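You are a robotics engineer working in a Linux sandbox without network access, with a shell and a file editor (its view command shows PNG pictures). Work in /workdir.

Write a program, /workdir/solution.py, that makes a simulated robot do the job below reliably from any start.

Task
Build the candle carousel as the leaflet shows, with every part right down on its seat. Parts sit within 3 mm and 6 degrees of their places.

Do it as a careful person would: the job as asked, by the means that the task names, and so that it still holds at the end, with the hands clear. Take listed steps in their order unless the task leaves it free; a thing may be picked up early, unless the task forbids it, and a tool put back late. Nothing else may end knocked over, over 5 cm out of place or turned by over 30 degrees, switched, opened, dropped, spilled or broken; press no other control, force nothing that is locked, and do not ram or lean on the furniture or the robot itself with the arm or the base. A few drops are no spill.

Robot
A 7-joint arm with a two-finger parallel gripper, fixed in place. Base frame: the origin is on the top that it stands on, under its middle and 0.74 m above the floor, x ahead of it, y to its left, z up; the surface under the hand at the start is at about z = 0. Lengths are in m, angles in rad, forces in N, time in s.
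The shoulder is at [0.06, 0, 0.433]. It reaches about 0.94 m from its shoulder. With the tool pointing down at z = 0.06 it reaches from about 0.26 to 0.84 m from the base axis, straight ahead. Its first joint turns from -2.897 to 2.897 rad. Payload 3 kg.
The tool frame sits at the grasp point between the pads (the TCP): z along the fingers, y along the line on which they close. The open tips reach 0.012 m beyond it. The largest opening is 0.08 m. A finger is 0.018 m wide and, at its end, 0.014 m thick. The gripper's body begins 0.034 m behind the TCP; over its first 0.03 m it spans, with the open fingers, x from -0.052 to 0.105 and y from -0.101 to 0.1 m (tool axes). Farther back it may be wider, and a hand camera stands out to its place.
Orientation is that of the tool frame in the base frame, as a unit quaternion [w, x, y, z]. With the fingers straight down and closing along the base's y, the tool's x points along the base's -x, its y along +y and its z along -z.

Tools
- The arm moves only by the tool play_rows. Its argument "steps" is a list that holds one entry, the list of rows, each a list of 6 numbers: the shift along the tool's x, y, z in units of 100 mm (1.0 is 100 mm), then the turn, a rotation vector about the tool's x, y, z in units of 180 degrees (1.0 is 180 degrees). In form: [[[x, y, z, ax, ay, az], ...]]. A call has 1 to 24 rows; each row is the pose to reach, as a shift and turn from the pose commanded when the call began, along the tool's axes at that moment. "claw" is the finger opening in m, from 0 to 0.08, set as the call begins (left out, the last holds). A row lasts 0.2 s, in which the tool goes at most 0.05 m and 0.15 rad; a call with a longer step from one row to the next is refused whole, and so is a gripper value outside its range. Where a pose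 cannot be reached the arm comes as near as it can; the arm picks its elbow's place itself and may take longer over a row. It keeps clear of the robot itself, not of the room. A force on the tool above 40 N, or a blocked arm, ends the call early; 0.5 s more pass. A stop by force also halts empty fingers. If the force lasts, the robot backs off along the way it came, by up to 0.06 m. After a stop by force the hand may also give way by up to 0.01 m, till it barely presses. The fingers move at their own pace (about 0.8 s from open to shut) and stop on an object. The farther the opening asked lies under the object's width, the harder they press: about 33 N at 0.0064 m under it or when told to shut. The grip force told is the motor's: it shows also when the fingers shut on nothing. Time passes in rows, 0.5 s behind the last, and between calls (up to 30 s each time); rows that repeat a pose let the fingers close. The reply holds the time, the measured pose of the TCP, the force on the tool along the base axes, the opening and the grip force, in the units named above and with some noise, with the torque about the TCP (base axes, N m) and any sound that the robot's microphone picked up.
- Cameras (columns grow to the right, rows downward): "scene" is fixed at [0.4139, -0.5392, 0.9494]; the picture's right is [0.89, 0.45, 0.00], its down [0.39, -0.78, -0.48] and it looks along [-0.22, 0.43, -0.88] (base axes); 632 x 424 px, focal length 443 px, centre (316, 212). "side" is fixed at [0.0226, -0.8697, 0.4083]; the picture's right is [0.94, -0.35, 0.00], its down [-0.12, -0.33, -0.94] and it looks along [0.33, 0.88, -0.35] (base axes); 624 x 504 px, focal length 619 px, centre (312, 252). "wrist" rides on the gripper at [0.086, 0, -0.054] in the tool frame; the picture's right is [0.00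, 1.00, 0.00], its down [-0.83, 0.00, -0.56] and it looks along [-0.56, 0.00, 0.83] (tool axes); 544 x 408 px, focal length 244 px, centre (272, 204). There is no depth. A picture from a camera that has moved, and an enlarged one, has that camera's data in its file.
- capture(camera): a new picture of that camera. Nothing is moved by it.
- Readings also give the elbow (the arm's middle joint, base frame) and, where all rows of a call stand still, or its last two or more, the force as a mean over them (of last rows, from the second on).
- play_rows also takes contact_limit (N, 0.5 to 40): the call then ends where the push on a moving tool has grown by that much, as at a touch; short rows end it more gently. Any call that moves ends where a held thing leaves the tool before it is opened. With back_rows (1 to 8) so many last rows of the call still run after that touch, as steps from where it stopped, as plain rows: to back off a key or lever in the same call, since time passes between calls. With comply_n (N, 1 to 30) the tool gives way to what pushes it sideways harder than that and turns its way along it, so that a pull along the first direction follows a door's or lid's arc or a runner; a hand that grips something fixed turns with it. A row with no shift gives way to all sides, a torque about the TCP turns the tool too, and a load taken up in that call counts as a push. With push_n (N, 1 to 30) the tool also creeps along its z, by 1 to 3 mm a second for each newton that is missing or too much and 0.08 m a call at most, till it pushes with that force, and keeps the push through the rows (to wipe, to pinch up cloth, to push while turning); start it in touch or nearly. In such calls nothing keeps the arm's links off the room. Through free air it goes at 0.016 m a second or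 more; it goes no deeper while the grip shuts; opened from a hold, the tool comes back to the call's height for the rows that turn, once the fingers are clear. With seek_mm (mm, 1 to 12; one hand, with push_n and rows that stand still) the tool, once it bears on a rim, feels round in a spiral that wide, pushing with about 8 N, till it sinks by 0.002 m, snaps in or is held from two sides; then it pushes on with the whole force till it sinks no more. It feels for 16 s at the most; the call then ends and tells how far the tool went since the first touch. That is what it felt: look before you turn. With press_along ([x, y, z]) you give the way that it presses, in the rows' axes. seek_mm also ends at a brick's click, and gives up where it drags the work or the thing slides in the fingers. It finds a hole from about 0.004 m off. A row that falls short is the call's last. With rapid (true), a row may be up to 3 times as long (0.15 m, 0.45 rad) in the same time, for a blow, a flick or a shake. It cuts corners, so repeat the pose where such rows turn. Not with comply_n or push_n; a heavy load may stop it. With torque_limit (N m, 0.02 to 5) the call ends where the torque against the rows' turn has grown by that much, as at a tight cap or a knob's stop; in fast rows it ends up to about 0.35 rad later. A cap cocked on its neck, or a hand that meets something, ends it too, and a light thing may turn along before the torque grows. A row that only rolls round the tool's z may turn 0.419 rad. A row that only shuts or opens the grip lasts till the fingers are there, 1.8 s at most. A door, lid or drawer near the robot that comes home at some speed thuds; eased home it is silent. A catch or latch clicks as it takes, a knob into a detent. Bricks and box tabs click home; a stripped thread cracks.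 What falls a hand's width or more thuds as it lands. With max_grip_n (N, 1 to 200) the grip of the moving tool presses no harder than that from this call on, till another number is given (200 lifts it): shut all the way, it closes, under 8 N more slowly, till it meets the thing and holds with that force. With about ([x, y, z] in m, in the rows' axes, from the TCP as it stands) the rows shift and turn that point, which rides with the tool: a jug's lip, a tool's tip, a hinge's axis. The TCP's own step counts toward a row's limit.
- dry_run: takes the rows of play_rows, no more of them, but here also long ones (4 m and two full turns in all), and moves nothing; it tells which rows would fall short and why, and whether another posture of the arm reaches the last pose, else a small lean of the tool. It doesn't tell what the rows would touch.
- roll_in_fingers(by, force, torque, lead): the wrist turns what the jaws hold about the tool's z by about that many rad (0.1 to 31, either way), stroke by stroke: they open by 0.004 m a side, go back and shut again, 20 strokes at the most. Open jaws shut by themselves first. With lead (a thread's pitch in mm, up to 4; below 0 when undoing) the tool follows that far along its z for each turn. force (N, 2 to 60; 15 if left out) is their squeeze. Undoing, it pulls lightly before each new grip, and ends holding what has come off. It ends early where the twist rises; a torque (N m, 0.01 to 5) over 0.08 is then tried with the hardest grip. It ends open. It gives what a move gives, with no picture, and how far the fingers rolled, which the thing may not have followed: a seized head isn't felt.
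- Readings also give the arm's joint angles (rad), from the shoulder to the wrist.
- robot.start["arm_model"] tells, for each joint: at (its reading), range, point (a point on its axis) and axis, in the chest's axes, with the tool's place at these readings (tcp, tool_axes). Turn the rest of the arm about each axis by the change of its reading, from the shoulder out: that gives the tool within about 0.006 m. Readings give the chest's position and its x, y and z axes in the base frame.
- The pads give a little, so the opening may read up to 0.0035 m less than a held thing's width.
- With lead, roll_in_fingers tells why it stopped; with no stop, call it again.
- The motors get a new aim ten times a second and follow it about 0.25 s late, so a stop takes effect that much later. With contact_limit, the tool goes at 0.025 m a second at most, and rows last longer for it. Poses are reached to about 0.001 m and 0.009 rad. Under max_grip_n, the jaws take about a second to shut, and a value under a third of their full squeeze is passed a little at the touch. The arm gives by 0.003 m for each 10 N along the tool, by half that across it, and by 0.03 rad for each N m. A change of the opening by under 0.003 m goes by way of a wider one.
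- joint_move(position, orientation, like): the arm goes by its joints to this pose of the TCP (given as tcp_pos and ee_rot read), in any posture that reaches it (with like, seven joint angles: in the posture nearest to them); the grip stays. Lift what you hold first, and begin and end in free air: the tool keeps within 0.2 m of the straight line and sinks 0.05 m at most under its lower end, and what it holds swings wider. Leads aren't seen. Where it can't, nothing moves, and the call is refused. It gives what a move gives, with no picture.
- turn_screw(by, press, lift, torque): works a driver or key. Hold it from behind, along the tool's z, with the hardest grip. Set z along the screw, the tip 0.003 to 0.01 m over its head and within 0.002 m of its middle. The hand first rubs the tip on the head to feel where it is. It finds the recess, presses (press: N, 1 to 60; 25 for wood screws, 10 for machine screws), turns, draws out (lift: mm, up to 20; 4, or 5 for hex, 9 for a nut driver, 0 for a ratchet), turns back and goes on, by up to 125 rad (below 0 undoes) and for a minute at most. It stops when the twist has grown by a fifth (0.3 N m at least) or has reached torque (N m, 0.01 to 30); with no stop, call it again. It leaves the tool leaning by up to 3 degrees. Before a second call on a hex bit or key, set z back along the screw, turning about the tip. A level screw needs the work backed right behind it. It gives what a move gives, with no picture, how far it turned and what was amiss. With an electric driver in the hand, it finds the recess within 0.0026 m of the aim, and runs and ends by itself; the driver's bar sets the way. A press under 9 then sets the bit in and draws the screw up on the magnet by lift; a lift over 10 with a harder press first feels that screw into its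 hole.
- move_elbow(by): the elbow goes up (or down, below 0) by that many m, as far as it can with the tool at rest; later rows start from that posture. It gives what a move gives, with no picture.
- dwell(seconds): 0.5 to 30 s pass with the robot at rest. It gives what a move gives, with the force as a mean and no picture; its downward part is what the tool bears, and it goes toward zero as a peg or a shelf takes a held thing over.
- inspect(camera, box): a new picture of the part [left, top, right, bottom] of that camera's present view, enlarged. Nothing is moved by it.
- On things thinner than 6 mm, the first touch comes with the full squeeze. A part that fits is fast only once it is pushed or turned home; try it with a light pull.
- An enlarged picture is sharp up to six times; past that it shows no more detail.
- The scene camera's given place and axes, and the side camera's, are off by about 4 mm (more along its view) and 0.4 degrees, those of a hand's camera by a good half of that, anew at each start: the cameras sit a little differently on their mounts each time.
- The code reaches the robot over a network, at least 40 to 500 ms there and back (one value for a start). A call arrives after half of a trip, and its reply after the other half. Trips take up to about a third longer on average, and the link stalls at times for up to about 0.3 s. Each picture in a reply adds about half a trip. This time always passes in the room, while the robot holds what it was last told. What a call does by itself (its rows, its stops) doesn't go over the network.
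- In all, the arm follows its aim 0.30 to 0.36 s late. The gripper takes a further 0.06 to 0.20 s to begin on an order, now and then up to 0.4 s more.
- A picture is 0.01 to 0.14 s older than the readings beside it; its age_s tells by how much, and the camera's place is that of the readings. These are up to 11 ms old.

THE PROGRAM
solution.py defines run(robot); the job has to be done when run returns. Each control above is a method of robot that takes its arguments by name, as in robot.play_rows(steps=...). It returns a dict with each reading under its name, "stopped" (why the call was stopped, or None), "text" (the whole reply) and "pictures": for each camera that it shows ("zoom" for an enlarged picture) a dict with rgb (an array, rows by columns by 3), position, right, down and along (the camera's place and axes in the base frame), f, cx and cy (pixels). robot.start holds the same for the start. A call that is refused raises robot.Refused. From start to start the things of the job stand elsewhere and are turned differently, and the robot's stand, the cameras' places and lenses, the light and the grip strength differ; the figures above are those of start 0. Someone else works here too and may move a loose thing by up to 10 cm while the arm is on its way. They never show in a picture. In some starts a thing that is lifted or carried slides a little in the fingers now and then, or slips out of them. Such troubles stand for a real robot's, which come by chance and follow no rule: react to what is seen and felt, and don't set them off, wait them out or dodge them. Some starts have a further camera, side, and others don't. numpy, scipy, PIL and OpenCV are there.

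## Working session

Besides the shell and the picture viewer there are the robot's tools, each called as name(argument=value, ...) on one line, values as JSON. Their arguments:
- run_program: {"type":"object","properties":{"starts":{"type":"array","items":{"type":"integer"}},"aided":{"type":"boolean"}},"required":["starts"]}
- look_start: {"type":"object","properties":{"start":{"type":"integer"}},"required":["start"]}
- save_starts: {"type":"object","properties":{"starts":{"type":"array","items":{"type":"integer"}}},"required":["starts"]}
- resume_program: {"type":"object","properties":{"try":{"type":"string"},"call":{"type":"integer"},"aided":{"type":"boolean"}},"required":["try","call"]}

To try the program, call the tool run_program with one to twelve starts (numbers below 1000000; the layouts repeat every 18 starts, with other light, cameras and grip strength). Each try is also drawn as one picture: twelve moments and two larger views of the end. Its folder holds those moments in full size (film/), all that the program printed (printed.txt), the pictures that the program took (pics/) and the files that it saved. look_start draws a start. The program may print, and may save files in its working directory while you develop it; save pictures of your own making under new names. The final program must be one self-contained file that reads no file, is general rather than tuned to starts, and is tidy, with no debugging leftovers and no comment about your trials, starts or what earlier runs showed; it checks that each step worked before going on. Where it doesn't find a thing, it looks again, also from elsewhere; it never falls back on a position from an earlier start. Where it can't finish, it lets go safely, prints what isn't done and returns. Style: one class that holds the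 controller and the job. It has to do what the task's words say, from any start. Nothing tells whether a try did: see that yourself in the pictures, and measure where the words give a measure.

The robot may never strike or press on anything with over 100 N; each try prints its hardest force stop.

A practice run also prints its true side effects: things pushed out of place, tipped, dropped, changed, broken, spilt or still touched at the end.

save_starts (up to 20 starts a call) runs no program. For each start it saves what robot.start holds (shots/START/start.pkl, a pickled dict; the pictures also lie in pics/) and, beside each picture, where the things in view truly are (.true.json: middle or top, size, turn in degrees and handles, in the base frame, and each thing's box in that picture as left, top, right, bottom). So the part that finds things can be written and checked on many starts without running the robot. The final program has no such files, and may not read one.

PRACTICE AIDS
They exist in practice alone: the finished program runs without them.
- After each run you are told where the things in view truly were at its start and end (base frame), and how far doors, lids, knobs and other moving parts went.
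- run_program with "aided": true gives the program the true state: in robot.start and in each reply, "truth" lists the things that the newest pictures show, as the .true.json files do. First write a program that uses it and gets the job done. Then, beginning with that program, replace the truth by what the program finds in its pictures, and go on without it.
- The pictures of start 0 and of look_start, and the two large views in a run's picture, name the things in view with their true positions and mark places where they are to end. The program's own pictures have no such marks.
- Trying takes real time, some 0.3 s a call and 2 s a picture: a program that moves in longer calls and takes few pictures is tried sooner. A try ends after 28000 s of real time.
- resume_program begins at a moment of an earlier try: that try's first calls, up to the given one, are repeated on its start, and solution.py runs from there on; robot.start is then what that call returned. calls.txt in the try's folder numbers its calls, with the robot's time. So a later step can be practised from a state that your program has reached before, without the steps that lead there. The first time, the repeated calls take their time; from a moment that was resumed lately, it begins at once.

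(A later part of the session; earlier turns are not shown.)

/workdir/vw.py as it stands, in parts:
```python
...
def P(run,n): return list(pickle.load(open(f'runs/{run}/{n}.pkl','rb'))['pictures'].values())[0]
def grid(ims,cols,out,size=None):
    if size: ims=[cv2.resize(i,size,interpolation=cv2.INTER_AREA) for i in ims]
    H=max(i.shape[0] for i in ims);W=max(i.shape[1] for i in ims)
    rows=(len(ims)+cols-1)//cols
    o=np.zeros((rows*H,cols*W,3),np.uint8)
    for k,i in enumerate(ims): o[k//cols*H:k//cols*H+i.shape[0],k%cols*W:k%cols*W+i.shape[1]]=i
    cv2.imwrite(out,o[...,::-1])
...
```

```bash
cd /workdir && cat src/b_solid.py src/c_body.py src/d_cam.py && cat lib1.py vw.py geo.py
```

```text
# ---------------------------------------------------------------- shapes (drawn in mm)

def solid(corners):
    """A convex solid with its corners, its face planes and a sphere around it."""
    corners = np.asarray(corners, float) / 1000
    hull = ConvexHull(corners)
    corners = corners[hull.vertices]
    middle = (corners.min(0) + corners.max(0)) / 2
    return Record(corners=corners, planes=np.unique(hull.equations.round(7), axis=0),
                  middle=middle, radius=norm(corners - middle).max())


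def polar(radius, angle, height=0.0):
    return np.stack(np.broadcast_arrays(radius * np.cos(angle), radius * np.sin(angle), height), -1)


def turned(*profiles, at=(0, 0, 0)):
    """Solids of revolution, one for each convex profile of (radius, height) pairs."""
    angles = np.arange(64) * np.pi / 32
    return [solid(np.vstack([polar(r, angles, z) for r, z in profile]) + at) for profile in profiles]


def block(xs, ys, zs):
    return [(x, y, z) for x in xs for y in ys for z in zs]


# ---------------------------------------------------------------- the robot's bulk

def balls(*rows):
    """Spheres (x, y, z, radius), given in mm."""
    return np.vstack(rows).astype(float) / 1000


def chain(a, b, step):
    """Spheres in a row from sphere a to sphere b."""
    return np.linspace(a, b, 2 + int(norm(np.subtract(a, b)[:3]) / step))


def ring(radius, height, size, count):
    return np.c_[polar(radius, np.arange(count) * 2 * np.pi / count, height), np.full(count, size)]


def carried(place, spheres):
    centres = apply(place, spheres[:, :3])
    return np.concatenate([centres, np.broadcast_to(spheres[:, 3:], centres.shape[:-1] + (1,))], -1)


LINK_BALLS = (
    balls((0, 0, 120, 62), (0, 0, 180, 62), (0, 0, 250, 62), (82, 55, 316, 58)),
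    balls((0, -55, 0, 58), (-82, 0, 70, 60)),
    balls((0, 0, -240, 58), (0, 30, -195, 55), (0, 75, -140, 36), (0, 88, -90, 34),
          (0, 90, -45, 36), (0, 82, 0, 54), (0, 35, 0, 54)),
    balls((0, -8, 0, 52), (-88, 0, -38, 52), (-88, 0, 10, 50), (-88, 0, 58, 50)))
SHOULDER_BALLS = balls(chain((0, -78, 0, 62), (0, 78, 0, 62), 45))
COLUMN_BALLS = balls(chain((60, 0, 200, 66), (60, 0, 400, 66), 40), (55, 0, 130, 82),
                     (-15, 0, 130, 90))
PEDESTAL_BALLS = balls(
    *[chain((x, -112, 85, 20), (x, 208, 85, 20), 16) for x in (133, 100)],
    *[chain((-190, y, 85, 20), (133, y, 85, 20), 16) for y in (-112, 208)],
    *[chain((-100, y, 85, 20), (70, y, 85, 20), 35) for y in (120, 165)],
    ring(100, 30, 30, 24), chain((-160, 170, 120, 45), (-160, 170, 1000, 45), 50))
HAND_BOXES = np.array([
    [(-21, -102, -66), (21, 102, -34)], [(-27, -102, -80), (27, 102, -55)],
    [(-33, -105, -125), (33, 105, -78)], [(-45, -45, -160), (45, 45, -103)],
    [(-38, -95, -152), (38, 0, -103)], [(-53, -23, -90), (0, 23, -44)],
    [(72, -16, -90), (110, 16, -48)], [(50, -7, -95), (75, 7, -66)],
    [(0, -7, -105), (50, 7, -77)]]) / 1000


def hand_boxes(gap):
    """Low and high corners of boxes around the hand and its fingers, in the tool frame."""
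    finger = np.array([[(-9, 0, -7), (9, 15, 9.5)], [(-6.5, 0, 0), (6.5, 15, 12)],
                       [(-11, 8, -20), (11, 23, -6)], [(-11, 14, -34), (11, 27, -18)]]) / 1000
    finger += [0, gap / 2, 0]
    return np.vstack([HAND_BOXES, finger, np.sort(finger * [1, -1, 1], axis=1)])


def hand_room(tools, spheres, gap, limit=0.04):
    """Distance (up to the limit) from the hand at poses (n, 4, 4) to spheres (m, 4) or (n, m, 4)."""
    local = (spheres[..., :3] - tools[:, None, :3, 3]) @ tools[:, :3, :3]
    radius = np.broadcast_to(spheres[..., 3], local.shape[:2])
    boxes = hand_boxes(gap)
    outside = np.maximum(boxes[:, 0].min(0) - local, local - boxes[:, 1].max(0)).max(-1)
    which, near = np.nonzero(outside - radius < limit)
    local, radius, room = local[which, near], radius[which, near], np.full(len(tools), limit)
    distance = np.full(len(local), np.inf)
    for low, high in boxes:
        distance = np.minimum(distance, norm(local - np.clip(local, low, high)))
    np.minimum.at(room, which, distance - radius)
    return room


def hand_corners(gap):
    return np.vstack([block(*box.T) for box in hand_boxes(gap)])


def ball_room(some, others):
    """Least distance between the spheres (n, k, 4) and the spheres (m, 4) or (n, m, 4)."""
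    a, b = some[..., :3], others[..., :3]
    square = (a * a).sum(-1)[..., None] + (b * b).sum(-1)[..., None, :] - 2 * a @ np.swapaxes(b, -1, -2)
    gaps = np.sqrt(np.maximum(square, 0)) - some[..., 3:] - others[..., None, :, 3]
    return gaps.min((-1, -2), initial=1.0)


def own_room(q, links, gap):
    """How far the forearm and the hand stay from the robot's own column and upper arm."""
    trunk = np.concatenate([carried(pose(SHOULDER, about(2, q[:, 0])), SHOULDER_BALLS),
                            np.broadcast_to(COLUMN_BALLS, (len(q),) + COLUMN_BALLS.shape)], 1)
    wrist = np.concatenate([carried(links[2], LINK_BALLS[2][2:]), carried(links[3], LINK_BALLS[3])], 1)
    upper = np.concatenate([trunk, carried(links[0], LINK_BALLS[0])], 1)
    folded = hand_room(links[4], carried(links[2], LINK_BALLS[2][:4]), gap)
    return np.minimum.reduce([ball_room(wrist, trunk), hand_room(links[4], upper, gap), folded + 0.01])


# ---------------------------------------------------------------- pictures

def make_view(picture):
    axes = np.c_[picture["right"], picture["down"], picture["along"]]
    told = pose(picture["position"], Rotation.from_matrix(axes).as_matrix())
    rgb = np.asarray(picture["rgb"], np.float32)
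    return Record(rgb=rgb, told=told, pose=told, f=picture["f"], size=np.array(rgb.shape[1::-1]),
                  centre=np.array([picture["cx"], picture["cy"]]) - 0.5)


def project(view, points):
    """Pixels and depths of points."""
    local = (points - view.pose[:3, 3]) @ view.pose[:3, :3]
    depth = local[..., 2]
    return view.centre + view.f * local[..., :2] / np.maximum(depth, 1e-3)[..., None], depth


def rays(view, pixels):
    """Directions through pixels, each one unit of depth long."""
    flat = (pixels - view.centre) / view.f
    return flat @ view.pose[:3, :2].T + view.pose[:3, 2]


def in_frame(view, pixels, border=0):
    return ((pixels >= border) & (pixels <= view.size - 1 - border)).all(-1)


def sample(image, pixels):
    """Interpolated values of an image at a two-dimensional array of pixels."""
    return cv2.remap(image, pixels.astype(np.float32), None, cv2.INTER_LINEAR)


def depth_of(view, pixels, solids, place):
    """The depth at which each pixel's ray first meets the solids (inf where it misses)."""
    eye = (view.pose[:3, 3] - place[:3, 3]) @ place[:3, :3]
    ways = rays(view, pixels) @ place[:3, :3]
    units, depth = unit(ways), np.full(len(pixels), np.inf)
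    for s in solids:
        to = s.middle - eye
        near = np.flatnonzero(to @ to - (units @ to) ** 2 < s.radius ** 2)
        if len(near):
            slope = ways[near] @ s.planes[:, :3].T + 1e-12
            cut = -(s.planes[:, :3] @ eye + s.planes[:, 3]) / slope
            enter = np.where(slope < 0, cut, 0).max(1)
            leave = np.where(slope > 0, cut, np.inf).min(1)
            depth[near] = np.minimum(depth[near], np.where(enter < leave, enter, np.inf))
    return depth


def outline(view, solids, place, spacing):
    """Points (in the solids' own frame) on their joint outline, and its outward normals."""
    points, normals = [np.zeros((0, 3))], [np.zeros((0, 2))]
    for s in solids:
        pixels, depth = project(view, apply(place, s.corners))
        if depth.min() < 0.01 or (pixels.max(0) < 0).any() or (pixels.min(0) > view.size).any():
            continue
        a = cv2.convexHull(pixels.astype(np.float32), returnPoints=False)[:, 0]
        b = np.roll(a, -1)
        sides = pixels[b] - pixels[a]
        ends = np.cumsum(norm(sides))
        along = np.arange(spacing / 2, ends[-1], spacing)
        k = np.searchsorted(ends, along)
        back = ((ends[k] - along) / norm(sides[k]))[:, None]
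        points.append(s.corners[a[k]] * back + s.corners[b[k]] * (1 - back))
        normals.append(unit(sides[k])[:, ::-1] * [1, -1])
    points, normals = np.vstack(points), np.vstack(normals)
    pixels = project(view, apply(place, points))[0]
    keep = in_frame(view, pixels, 5)
    keep[keep] = np.isinf(depth_of(view, (pixels + normals)[keep], solids, place))
    return points[keep], normals[keep]
import pickle,time
np.set_printoptions(precision=4,suppress=True,linewidth=200)
def T_of(o):
    q=o['ee_rot']; return pose(o['tcp_pos'],Rotation.from_quat([q[1],q[2],q[3],q[0]]).as_matrix())
class C:
    def __init__(s,robot):
        s.r=robot; s.last=robot.start; s.T=T_of(s.last)
    @property
    def q(s): return np.array(s.last['joint angles'])
    def rep(s,tag,T):
        M=T_of(s.last)
        print(tag,T[:3,3],'err mm',np.round((M-T)[:3,3]*1e3,1),np.round(turn_vector(T[:3,:3].T@M[:3,:3]),3),s.q,'sw %.2f'%swivel(s.q),'F',s.last['contact_force'],'gap',s.last['finger_gap'],s.last['gripper_force'],s.last['time_s'],s.last['stopped'] or '')
    def jm(s,T,sw=0):
        _,q=postures(T[None],0.03)
        if not len(q): print('noik',T[:3,3]); return False
        cost=3*abs(swivel(q)-sw)+0.15*abs(q-s.q).sum(1)+0.3*abs(q[:,2])
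        q=q[cost.argmin()]
        if abs(swivel(q)-sw)>1: print('badswivel',T[:3,3]); return False
        x,y,z,w=Rotation.from_matrix(T[:3,:3]).as_quat()
        try: s.last=s.r.joint_move(position=T[:3,3].tolist(),orientation=[w,x,y,z],like=q.tolist())
        except s.r.Refused as e: print('refused',T[:3,3],q,e); return False
        s.T=T; s.rep('jm',T); return True
    def go(s,T,step=0.04,**kw):
        D=np.linalg.inv(s.T)@T; d=D[:3,3]; rv=turn_vector(D[:3,:3])
        n=min(24,max(1,int(np.ceil(max(norm(d)/step,norm(rv)/0.14)))))
        rows=[list(d*k/n*10)+list(rv*k/n/np.pi) for k in range(1,n+1)]
        rows+=[rows[-1]]*kw.pop('hold',0)
        s.last=s.r.play_rows(steps=[rows],**kw)
        s.T=T_of(s.last) if s.last['stopped'] else T
        s.rep('go',T)
        extra=[l for l in s.last['text'].split('\n')[11:] if not l.startswith(('chest','stop'))]
        if extra: print('   ',extra)
        return s.last
    def shot(s,cam,name,box=None):
        o=s.r.capture(camera=cam) if box is None else s.r.inspect(camera=cam,box=box)
        o['reading']=s.last
        pickle.dump(o,open(f'{name}.pkl','wb'))
        return list(o['pictures'].values())[0]
    def zoom(s,cam,P,size,name):
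        pic=s.r.start['pictures'][cam] if cam!='wrist' else s.shot(cam,name+'_w')
        d=np.array(P)-pic['position']; z=d@pic['along']
        u=pic['cx']+pic['f']*(d@pic['right'])/z; v=pic['cy']+pic['f']*(d@pic['down'])/z
        H,W=pic['rgb'].shape[:2]
        h=min(H*0.9,max(H/6,size*pic['f']/z)); w=h*W/H
        l=np.clip(u-w/2,0,W-w); t=np.clip(v-h/2,0,H-h)
        return s.shot(cam,name,[float(l),float(t),float(l+w),float(t+h)])
    def view(s,P,size,az,el,dist,name):
        az,el=np.radians([az,el]); lean=-max(0,np.radians(52)-el)
        R=tool_axes(az,lean); cam=np.array(P)+dist*np.array([np.cos(az)*np.cos(el),np.sin(az)*np.cos(el),np.sin(el)])
        if s.jm(pose(cam-R@[0.086,0,-0.054],R)): s.zoom('wrist',P,size,name)
import pickle,numpy as np,cv2
def P(run,n): return list(pickle.load(open(f'runs/{run}/{n}.pkl','rb'))['pictures'].values())[0]
def grid(ims,cols,out,size=None):
    if size: ims=[cv2.resize(i,size,interpolation=cv2.INTER_AREA) for i in ims]
    H=max(i.shape[0] for i in ims);W=max(i.shape[1] for i in ims)
    rows=(len(ims)+cols-1)//cols
    o=np.zeros((rows*H,cols*W,3),np.uint8)
    for k,i in enumerate(ims): o[k//cols*H:k//cols*H+i.shape[0],k%cols*W:k%cols*W+i.shape[1]]=i
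    cv2.imwrite(out,o[...,::-1])
def proj(pic,X):
    d=np.asarray(X)-pic['position']; z=d@pic['along']
    return np.stack([pic['cx']+pic['f']*(d@pic['right'])/z,pic['cy']+pic['f']*(d@pic['down'])/z],-1)
def ortho(pic,z=0,x0=-0.3,x1=0.9,y0=-0.8,y1=1.1,s=0.004,g=0.1):
    X,Y=np.meshgrid(np.arange(x1,x0,-s),np.arange(y1,y0,-s),indexing='ij')
    W=np.stack([X,Y,X*0+z],-1)
    uv=proj(pic,W).astype(np.float32)-0.5
    uv[(W-pic['position'])@pic['along']<0]=-5
    im=cv2.remap(pic['rgb'],uv[...,0],uv[...,1],cv2.INTER_LINEAR)
    o=im.copy()
    for x in np.arange(np.ceil(x0/g)*g,x1,g):
        r=int(round((x1-x)/s)); cv2.line(o,(0,r),(9999,r),(255,255,0),1); cv2.putText(im,f'{x:.2f}',(0,r),0,0.35,(255,255,255))
    for y in np.arange(np.ceil(y0/g)*g,y1,g):
        r=int(round((y1-y)/s)); cv2.line(o,(r,0),(r,9999),(255,255,0),1); cv2.putText(im,f'{y:.2f}'.replace('0.','.'),(r,10),0,0.3,(255,255,255))
    return cv2.addWeighted(im,0.8,o,0.2,0)
def S(i): return pickle.load(open(f'shots/{i}/start.pkl','rb'))
def back(pic,uv,z):
    uv=np.asarray(uv,float)
    d=pic['along']+(uv[...,:1]-pic['cx'])/pic['f']*pic['right']+(uv[...,1:]-pic['cy'])/pic['f']*pic['down']
    return pic['position']+d*((z-pic['position'][2])/d[...,2:])
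def elev(pic,P0,w,z0,z1,s,g=0.005):
    P0=np.array(P0,float); d=P0-pic['position']; e=np.array([d[1],-d[0],0]); e/=np.linalg.norm(e)
    A,Z=np.meshgrid(np.arange(-w,w,s),np.arange(z1,z0,-s))
    W=P0+A[...,None]*e+Z[...,None]*[0,0,1]
    uv=proj(pic,W).astype(np.float32)-0.5
    im=cv2.remap(pic['rgb'],uv[...,0],uv[...,1],cv2.INTER_CUBIC); o=im.copy()
    for z in np.arange(np.ceil(z0/g)*g,z1,g):
        r=int(round((z1-z)/s)); cv2.line(o,(0,r),(9999,r),(255,255,255),1); cv2.putText(im,f'{z*1000:.0f}',(0,r+4),0,0.4,(255,255,255))
    for a in np.arange(np.ceil(-w/g)*g,w,g):
        r=int(round((a+w)/s)); cv2.line(o,(r,0),(r,9999),(255,255,255),1); cv2.putText(im,f'{a*1000:.0f}',(r-6,10),0,0.35,(255,255,255))
    return cv2.addWeighted(im,0.75,o,0.25,0)
from vw import *
for f in ('src/a_kin.py','src/b_solid.py','src/c_body.py','src/d_cam.py','lib1.py'): exec(open(f).read())
from scipy.optimize import least_squares
MOUNT=pose([0.0857,0,-0.0554],Rotation.from_matrix(np.array([[0,1,0],[-.8269,0,-.5623],[-.5623,0,.8269]]).T).as_matrix())
def V(run,n,tcp=False):
    o=pickle.load(open(f'runs/{run}/{n}.pkl','rb')); v=make_view(list(o['pictures'].values())[0]); v.tool=T_of(o['reading']); v.gap=o['reading']['finger_gap']; v.name=n
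    if tcp: v.told=v.pose=v.tool@MOUNT
    return v
def six(x): return pose(np.array(x[:3])/1e3,turn(np.array(x[3:6])/1e3))
def measure(v,bodies,R,occ=[],spacing=4):
    out=[]
    F=np.log(cv2.GaussianBlur(v.rgb,(0,0),0.7)+12)
    for bi,(sol,T) in enumerate(bodies):
        p,n=outline(v,sol,T,spacing); uv,d=project(v,apply(T,p)); ok=np.ones(len(p),bool)
        for bj,(s2,T2) in enumerate(list(bodies)+occ):
            if bj!=bi:
                for o in(-3,3): ok&=depth_of(v,uv+o*n,s2,T2)>d-0.001-6*d/v.f
        uv,n=uv[ok],n[ok]
        if not len(uv): out.append(uv); continue
        s=np.arange(-R-2,R+2.1,0.5); t=n[:,::-1]*[1,-1]
        pr=sum(sample(F,uv[:,None]+s[:,None]*n[:,None]+k*t[:,None]) for k in(-1,0,1))/3
        g=pr[:,2:]-pr[:,:-2]; l=g.mean(-1,keepdims=True); m=np.sqrt(((g-l)**2).sum(-1)+0.1*l[...,0]**2); s=s[1:-1]
        k=(m*np.exp(-0.5*(s/R)**2))[:,3:-3].argmax(1)+3; i=np.arange(len(k))
        lin=np.exp(pr); ml=norm(lin[:,2:]-lin[:,:-2])
        w=k[:,None]+np.arange(-3,4); mm=ml[i[:,None],w]; mm=np.maximum(mm-0.4*mm.max(1,keepdims=True),0)
        off=(mm*s[w]).sum(1)/(mm.sum(1)+1e-9); good=m[i,k]>0.025
        out.append((uv+off[:,None]*n)[good])
    return out
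def sdf(v,sol,T,uv):
    best=np.full(len(uv),1e3)
    for c in sol:
        px,d=project(v,apply(T,c.corners)); h=px[cv2.convexHull(px.astype(np.float32),returnPoints=False)[:,0]]
        e=np.roll(h,-1,0)-h; k=norm(e)>1e-2; n=unit(e[k])[:,::-1]*[1,-1]
        best=np.minimum(best,(uv@n.T-(h[k]*n).sum(1)).max(1))
    return best
_solid=solid
def fast(on):
    globals()['solid']=(lambda c:Record(corners=np.asarray(c,float)/1000)) if on else _solid
def bundle(views,build,par,sig,ranges=(12,5,2.5),occ=lambda v:[],spacing=4):
    names=list(par); sizes=[np.size(par[k]) for k in names]; x0=np.concatenate([np.ravel(par[k]) for k in names]).astype(float)
    sg=np.concatenate([np.broadcast_to(sig.get(k,1.0),np.shape(par[k])).ravel() for k in names])
    def un(x):
        o={};i=0
        for k,n in zip(names,sizes): o[k]=x[i:i+n].reshape(np.shape(par[k])); i+=n
        return o
    x=x0.copy()
    for R in ranges:
        fast(False); B=build(un(x)); ms=[measure(v,b,R,occ(v),spacing) for v,b in zip(views,B)]; fast(True)
        def res(x,split=False):
            B=build(un(x)); r=[np.concatenate([sdf(v,s,T,u) for (s,T),u in zip(b,m) if len(u)]+[[]]) for v,b,m in zip(views,B,ms)]
            return r if split else np.concatenate(r)
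        for it in range(3):
            r=res(x); J=np.stack([(res(x+0.01*e)-r)/0.01 for e in np.eye(len(x))],1); dx=0*x
            for k in range(8):
                w=1/(1+((r+J@dx)/(R/6))**2)**1.5/(R/2.5)**2
                dx=-np.linalg.solve(J.T@(J*w[:,None])+np.diag(sg**-2.),J.T@(w*r)+(x-x0)/sg**2)
            x=x+dx
    rs=res(x,True); fast(False); B=build(un(x))
    print('resid',[(v.name,len(r),round(float(np.median(abs(r))),2)) for v,r in zip(views,rs) if len(r)])
    ims=[]
    for v,b,m in zip(views,B,ms):
        im=np.clip(v.rgb*1.4,0,255).astype(np.uint8)
        for (s,T),u in zip(b,m):
            for a in project(v,apply(T,outline(v,s,T,3)[0]))[0]: im[int(round(a[1])),int(round(a[0]))]=(255,255,255)
        ims.append(im)
    return un(x),ims
import os
def VV(run,pre): return [V(run,f'{p}{k}') for p in pre.split() for k in range(9) if os.path.exists(f'runs/{run}/{p}{k}.pkl')]
def segs(pr,at=(0,0,0)):
    pr=np.asarray(pr); return turned(*[pr[i:i+2] for i in range(len(pr)-1) if pr[i+1,1]-pr[i,1]>0.02 or True and False],at=at)
def hand(v):
    o=[]
    for s in(1,-1):
        g=v.gap*500
        o+=[_solid(block((-11,11),(s*(g-1),s*(g+17)),(-8,14))),_solid(block((-11,11),(s*(g+5),s*(g+18)),(-3,))+block((-13,13),(s*(g+8),s*(g+29)),(-22,-40)))]
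    o.append(_solid(block((-22,22),(-100,100),(-32,-60))))
    return [(o,v.pose@np.linalg.inv(MOUNT))]
def at(p,z=0): return pose([p[0]/1e3,p[1]/1e3,z/1e3],about(2,p[2]/100 if len(p)>2 else 0))
def pp(p): print({k:np.round(v,2).tolist() for k,v in p.items()})
```

View /workdir/start0/pics/000_scene.png

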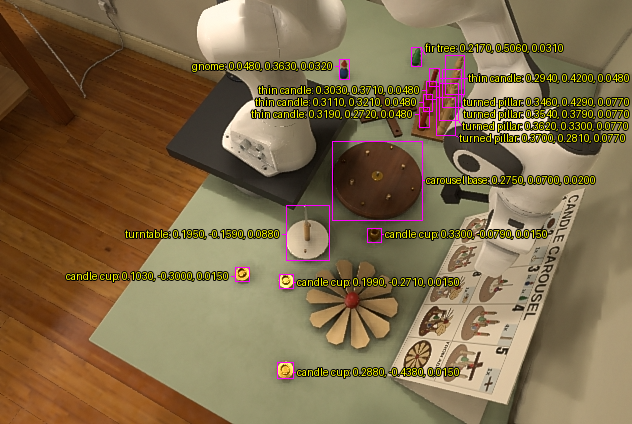

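```bash
cd /workdir && cat > t.py <<'E'
from vw import *
import json,glob
for i in range(18):
    t=json.load(open(glob.glob(f'shots/{i}/pics/*scene.true.json')[0]))
    if i==0: print(json.dumps(t)[:900])
E
python t.py; ls shots/0 shots/0/pics runs runs/007_start0
```

```text
{"time_s": 0.0, "things": [{"name": "carousel base", "centre": [0.275, 0.07, 0.02], "size": [0.226, 0.226, 0.039], "yaw": -90.0, "tilt": 0, "foot_top_z": [0.0, 0.039], "box": [332, 141, 422, 220]}, {"name": "turntable", "centre": [0.195, -0.159, 0.088], "size": [0.1, 0.1, 0.175], "yaw": -72.0, "tilt": 0, "foot_top_z": [0.0, 0.175], "box": [286, 205, 329, 260]}, {"name": "fir tree", "centre": [0.217, 0.506, 0.031], "size": [0.029, 0.029, 0.062], "yaw": 87.0, "tilt": 0, "foot_top_z": [0.0, 0.062], "box": [411, 47, 421, 66]}, {"name": "gnome", "centre": [0.048, 0.363, 0.032], "size": [0.027, 0.027, 0.064], "yaw": 142.0, "tilt": 0, "foot_top_z": [0.0, 0.064], "box": [339, 59, 349, 79]}, {"name": "turned pillar", "centre": [0.346, 0.429, 0.077], "size": [0.022, 0.022, 0.129], "yaw": -81.0, "tilt": 0, "foot_top_z": [0.012, 0.141], "box": [445, 55, 464, 94]}, {"name": "candle cup", "centre": [0
runs:
002_start17
003_start0
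004_start0
005_start0
006_start17
007_start0
008_start18
008_start19
008_start20
008_start21
008_start22
008_start23
009_start19
009_start35

runs/007_start0:
calls.txt
candle_g.pkl
candle_g_w.pkl
candle_h.pkl
candle_h_w.pkl
candle_s.pkl
candle_u.pkl
cup_g.pkl
cup_g_w.pkl
cup_h.pkl
cup_h_w.pkl
cup_s.pkl
cup_u.pkl
fan_g.pkl
fan_g_w.pkl
fan_h.pkl
fan_h_w.pkl
fan_s.pkl
fan_u.pkl
film
film.png
fing0.pkl
fing1.pkl
gnome_g.pkl
gnome_g_w.pkl
gnome_h.pkl
gnome_h_w.pkl
gnome_s.pkl
gnome_u.pkl
leaf0.pkl
leaf1.pkl
leaf2.pkl
leaf3.pkl
leaf4.pkl
leaf5.pkl
leaf6.pkl
leaf7.pkl
leaf8.pkl
pics
pillar_g.pkl
pillar_g_w.pkl
pillar_h.pkl
pillar_h_w.pkl
pillar_s.pkl
pillar_u.pkl
printed.txt
solution.py
tree_g.pkl
tree_g_w.pkl
tree_h.pkl
tree_h_w.pkl
tree_s.pkl
tree_u.pkl
tt_g.pkl
tt_g_w.pkl
tt_h.pkl
tt_h_w.pkl
tt_s.pkl
tt_u.pkl

shots/0:
pics
start.pkl

shots/0/pics:
000_scene.json
000_scene.png
000_scene.true.json
000_side.json
000_side.png
000_side.true.json
000_wrist.json
000_wrist.png
000_wrist.true.json
```

View /workdir/v/scenes0.png

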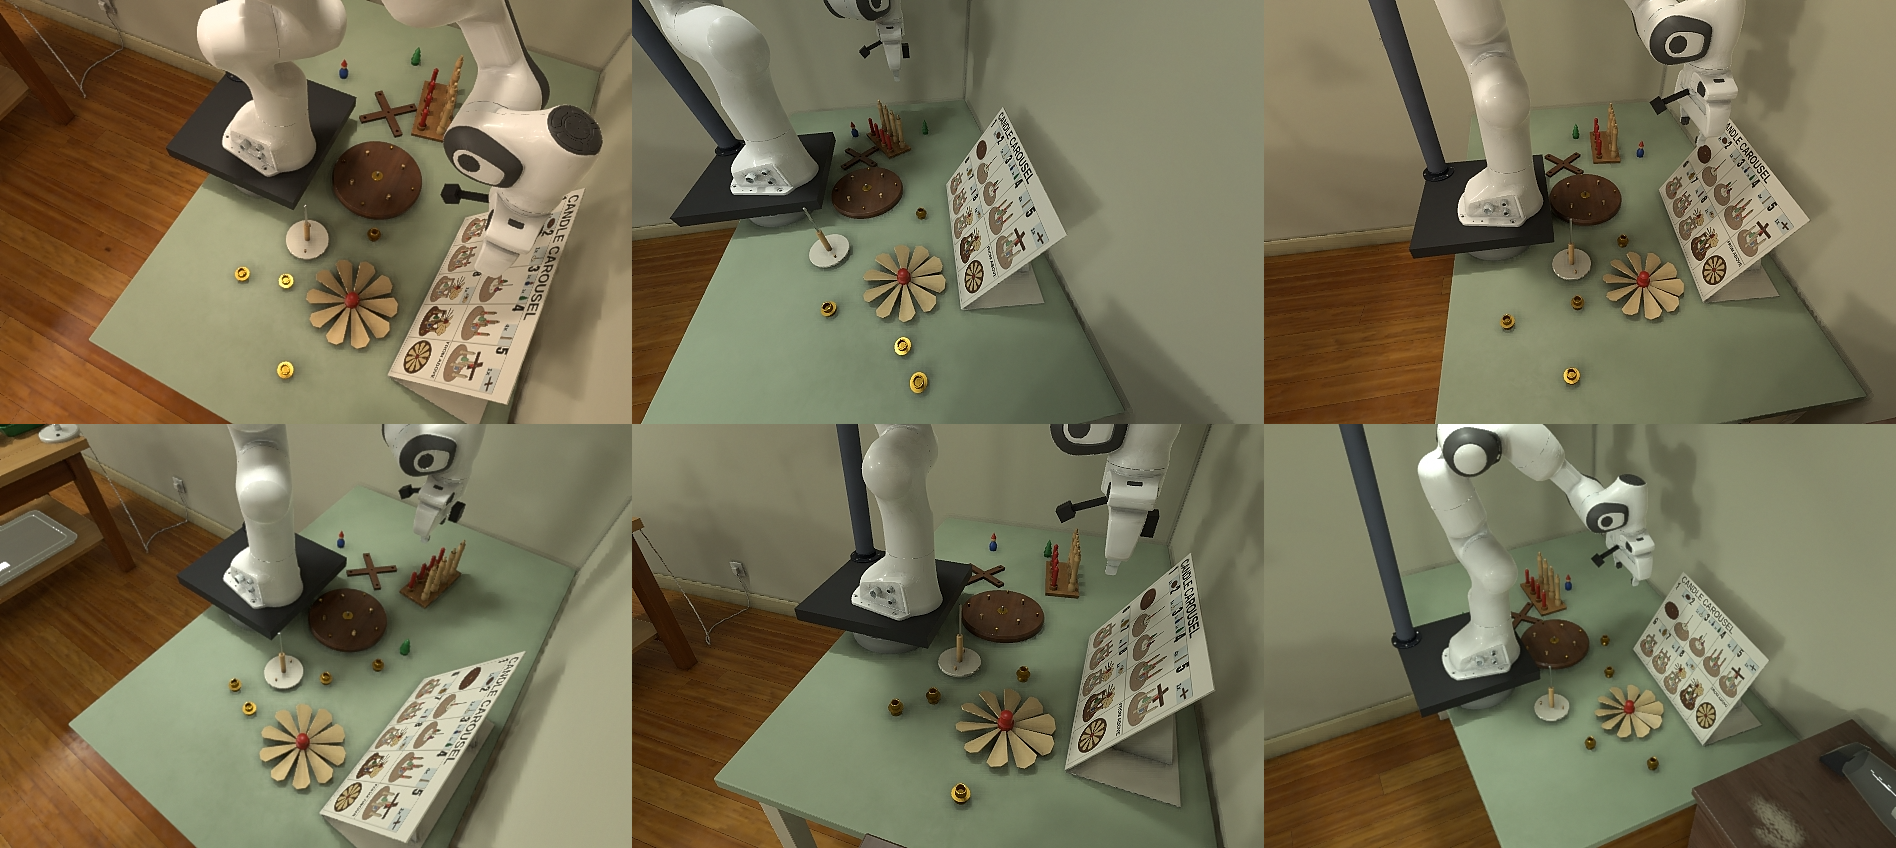

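View /workdir/v/scenes1.png

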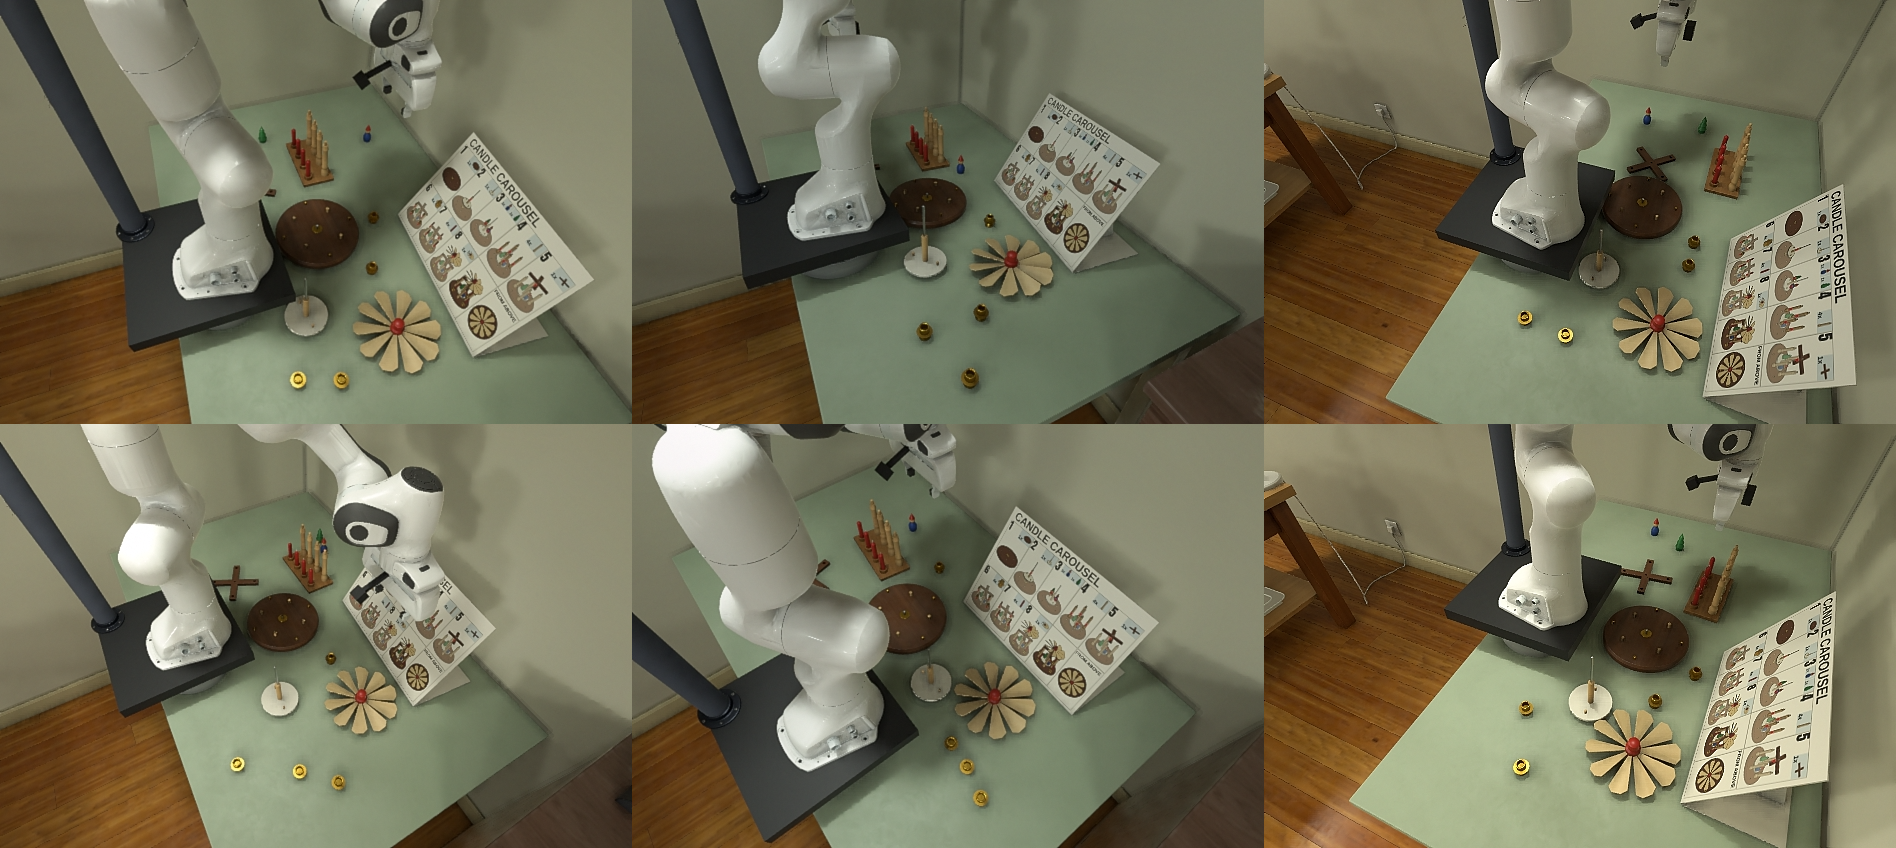

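View /workdir/v/scenes2.png

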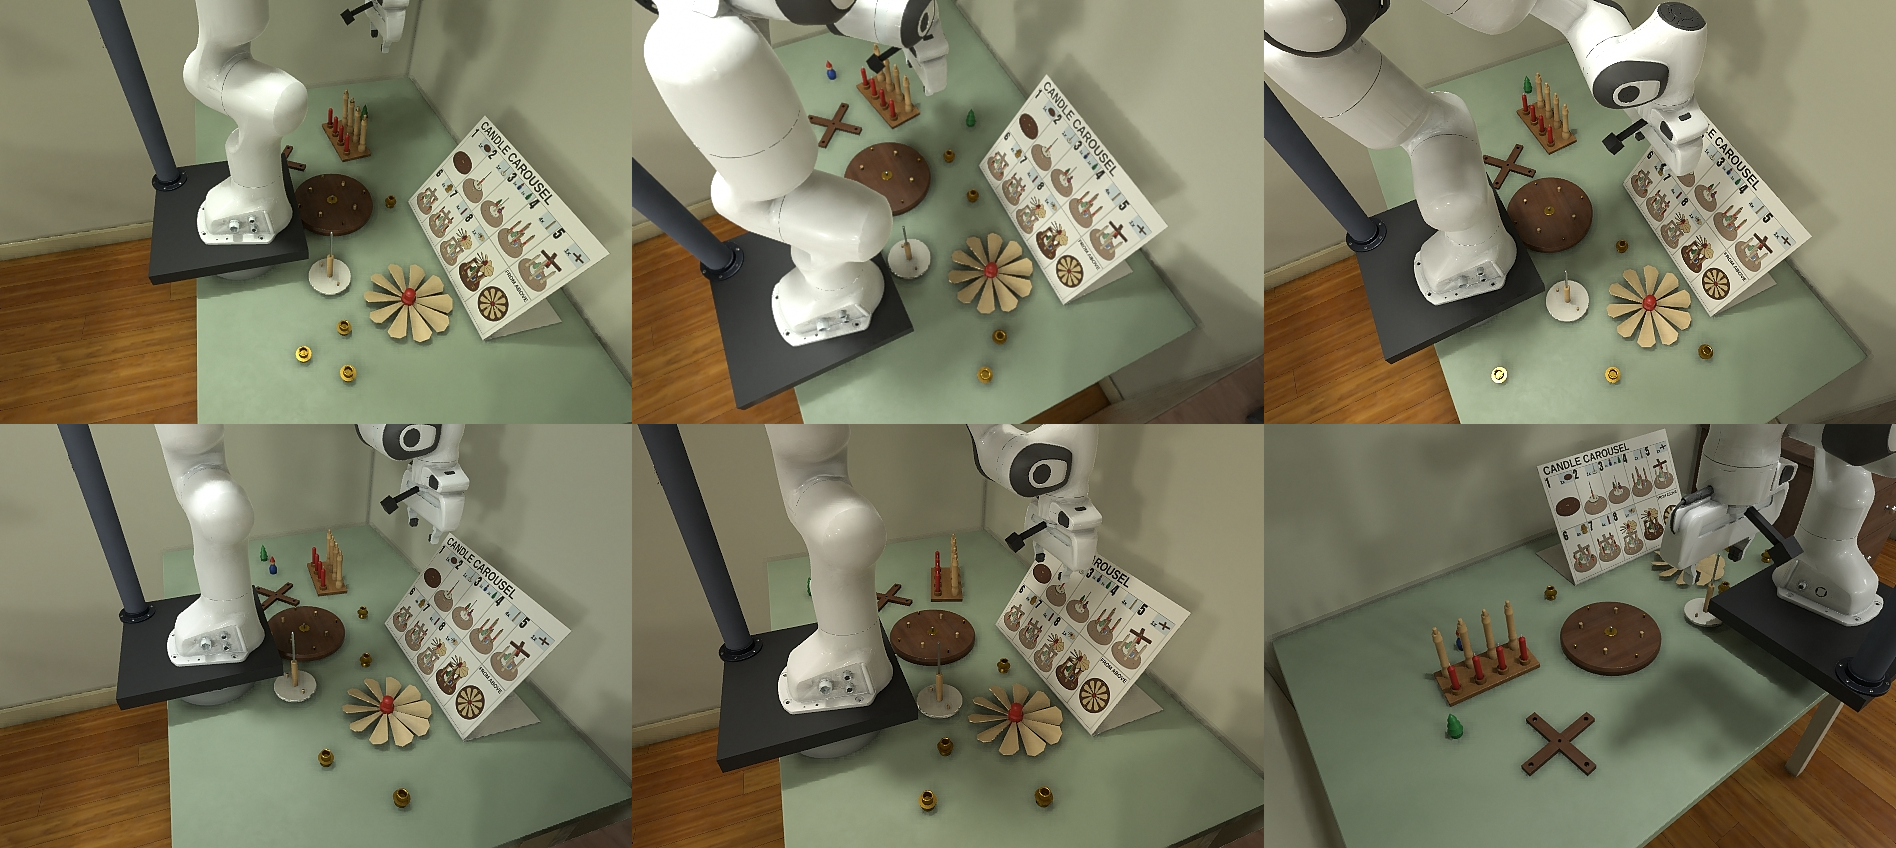

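```bash
cd /workdir && cat > t.py <<'E'
from vw import *
grid([P('007_start0',f'leaf{k}')['rgb'] for k in range(9)],3,'v/a.png')
import json,glob
for i in range(18):
    d={}
    for f in glob.glob(f'shots/{i}/pics/*.true.json'):
        for t in json.load(open(f))['things']:
            d[(t['name'],tuple(t['centre']))]=t
    s=''
    for n in ['carousel base','turntable','gnome','fir tree','candle cup','top cross']:
        s+=' '+n.split()[-1][:4]+':'+''.join('(%d,%d)'%(k[1][0]*1000,k[1][1]*1000) for k in d if k[0]==n)
    pl=[k[1] for k in d if k[0] in('turned pillar','thin candle')]
    print(i,s,'rack',np.round(np.mean(pl,0)[:2]*1000), set(k[0] for k in d)-{'carousel base','turntable','gnome','fir tree','candle cup','turned pillar','thin candle'})
E
python t.py
```

```text
0  base:(275,70) turn:(195,-159) gnom:(48,363) tree:(217,506) cup:(199,-271)(288,-438)(103,-300)(330,-79) cros: rack [332. 350.] set()
1  base:(254,-14) turn:(163,-230) gnom:(191,353) tree:(481,321) cup:(362,-561)(181,-390)(337,-495)(413,-145) cros: rack [324. 274.] set()
2  base:(264,90) turn:(186,-162) gnom:(501,302) tree:(290,461) cup:(146,-445)(183,-279)(20,-304)(335,-106) cros: rack [383. 372.] set()
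3  base:(239,90) turn:(207,-159) gnom:(39,353) tree:(424,89) cup:(391,2)(206,-289)(134,-262)(306,-111) cros: rack [366. 370.] set()
4  base:(259,133) turn:(209,-90) gnom:(133,529) tree:(322,542) cup:(190,-213)(315,-411)(128,-269)(359,-85) cros: rack [387. 390.] set()
5  base:(269,55) turn:(152,-197) gnom:(439,320) tree: cup:(366,-141)(311,-491)(194,-361)(421,-5) cros:(219,235) rack [334. 310.] {'top cross'}
6  base:(272,78) turn:(166,-143) gnom:(562,394) tree:(233,503) cup:(362,-78)(103,-275)(187,-306)(435,71) cros: rack [344. 353.] set()
7  base:(275,70) turn:(174,-154) gnom:(443,188) tree:(227,589) cup:(96,-335)(218,-342)(130,-458)(389,-86) cros: rack [388. 338.] set()
8  base:(236,199) turn:(191,-46) gnom:(154,596) tree:(342,611) cup:(175,-230)(75,-223)(394,43)(396,119) cros: rack [442. 427.] set()
9  base:(291,-2) turn:(162,-241) gnom:(576,229) tree:(593,289) cup:(-4,-349)(184,-504)(118,-437)(347,-200) cros: rack [471. 167.] set()
10  base:(317,181) turn:(257,-21) gnom:(535,456) tree:(149,635) cup:(179,-304)(201,-173)(197,-235)(497,265) cros: rack [396. 427.] set()
11  base:(275,70) turn:(224,-177) gnom:(150,560) tree:(252,508) cup:(357,-115)(98,-253)(158,-377)(423,1) cros: rack [393. 311.] set()
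12  base:(254,84) turn:(193,-150) gnom:(211,550) tree:(459,465) cup:(193,-284)(98,-324)(177,-380)(413,53) cros: rack [364. 362.] set()
13  base:(242,281) turn:(205,45) gnom:(227,705) tree:(526,361) cup:(418,136)(309,-205)(245,-260)(417,274) cros: rack [344. 542.] set()
14  base:(256,84) turn:(189,-154) gnom:(169,451) tree:(398,546) cup:(199,-346)(373,-89)(402,-397)(-14,-236) cros: rack [381. 375.] set()
15  base:(253,77) turn:(175,-117) gnom:(245,439) tree:(233,538) cup:(287,-449)(182,-328)(369,-84)(441,110) cros: rack [405. 344.] set()
16  base:(282,186) turn:(219,-46) gnom: tree:(8,531) cup:(119,-266)(311,-329)(188,-168)(402,8) cros:(215,422) rack [413. 440.] {'top cross'}
17  base:(259,393) turn:(186,164) gnom:(436,669) tree:(235,782) cup:(245,-149)(340,-112)(218,59)(466,414) cros: rack [338. 661.] set()
```

View /workdir/v/a.png

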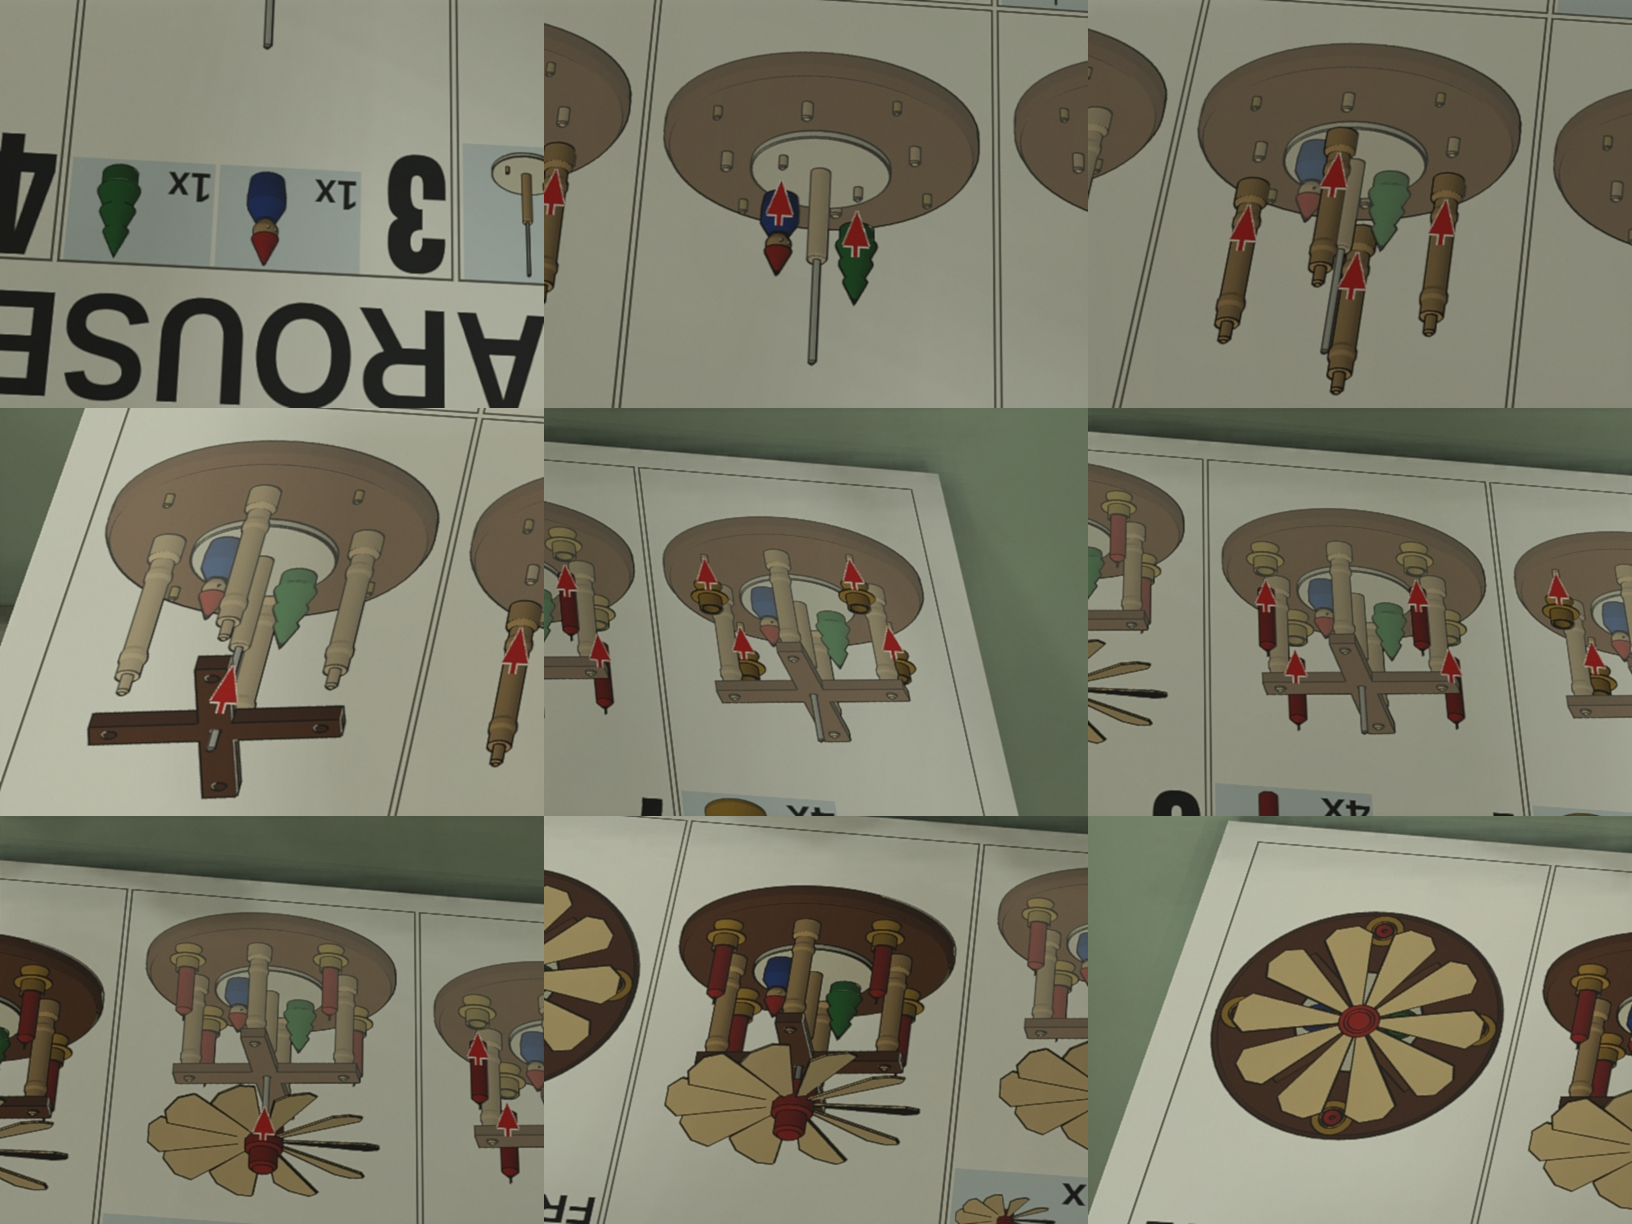

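```bash
cd /workdir && sed -n '/^def run/,$p' runs/008_start18/solution.py; cat > t.py <<'E'
from vw import *
ims=[P('008_start19',f's{k}')['rgb'] for k in (0,1,3,5,6,8,9)]+[P(f'008_start{s}','s3')['rgb'] for s in (18,20,21,22,23)]
grid(ims,4,'v/a.png',(480,360))
E
python t.py
```

```text
def run(robot):
    c=C(robot); c.rep=lambda *a:None
    c.go(shifted(c.T,[0,0,0.42-c.T[2,3]]))
    pol=lambda r,a,z,l: pose([0.06+r*np.cos(a),r*np.sin(a),z],tool_axes(a+np.pi,l))
    c.jm(pol(0.38,0.3,0.42,0.2))
    k=0
    for r,l,angles in ((0.36,0.3,(90,60,30,0,-30,-60,-90)),(0.5,0.15,(-50,-15,20,55))):
        for a in np.radians(angles):
            c.jm(pol(r,a,0.42,l)); c.shot('wrist',f's{k}')
            if k in (0,6): c.shot('scene',f'sc{k}')
            k+=1
    c.go(c.T,claw=0.012); c.zoom('wrist',c.T[:3,3],0.045,'fing')
```

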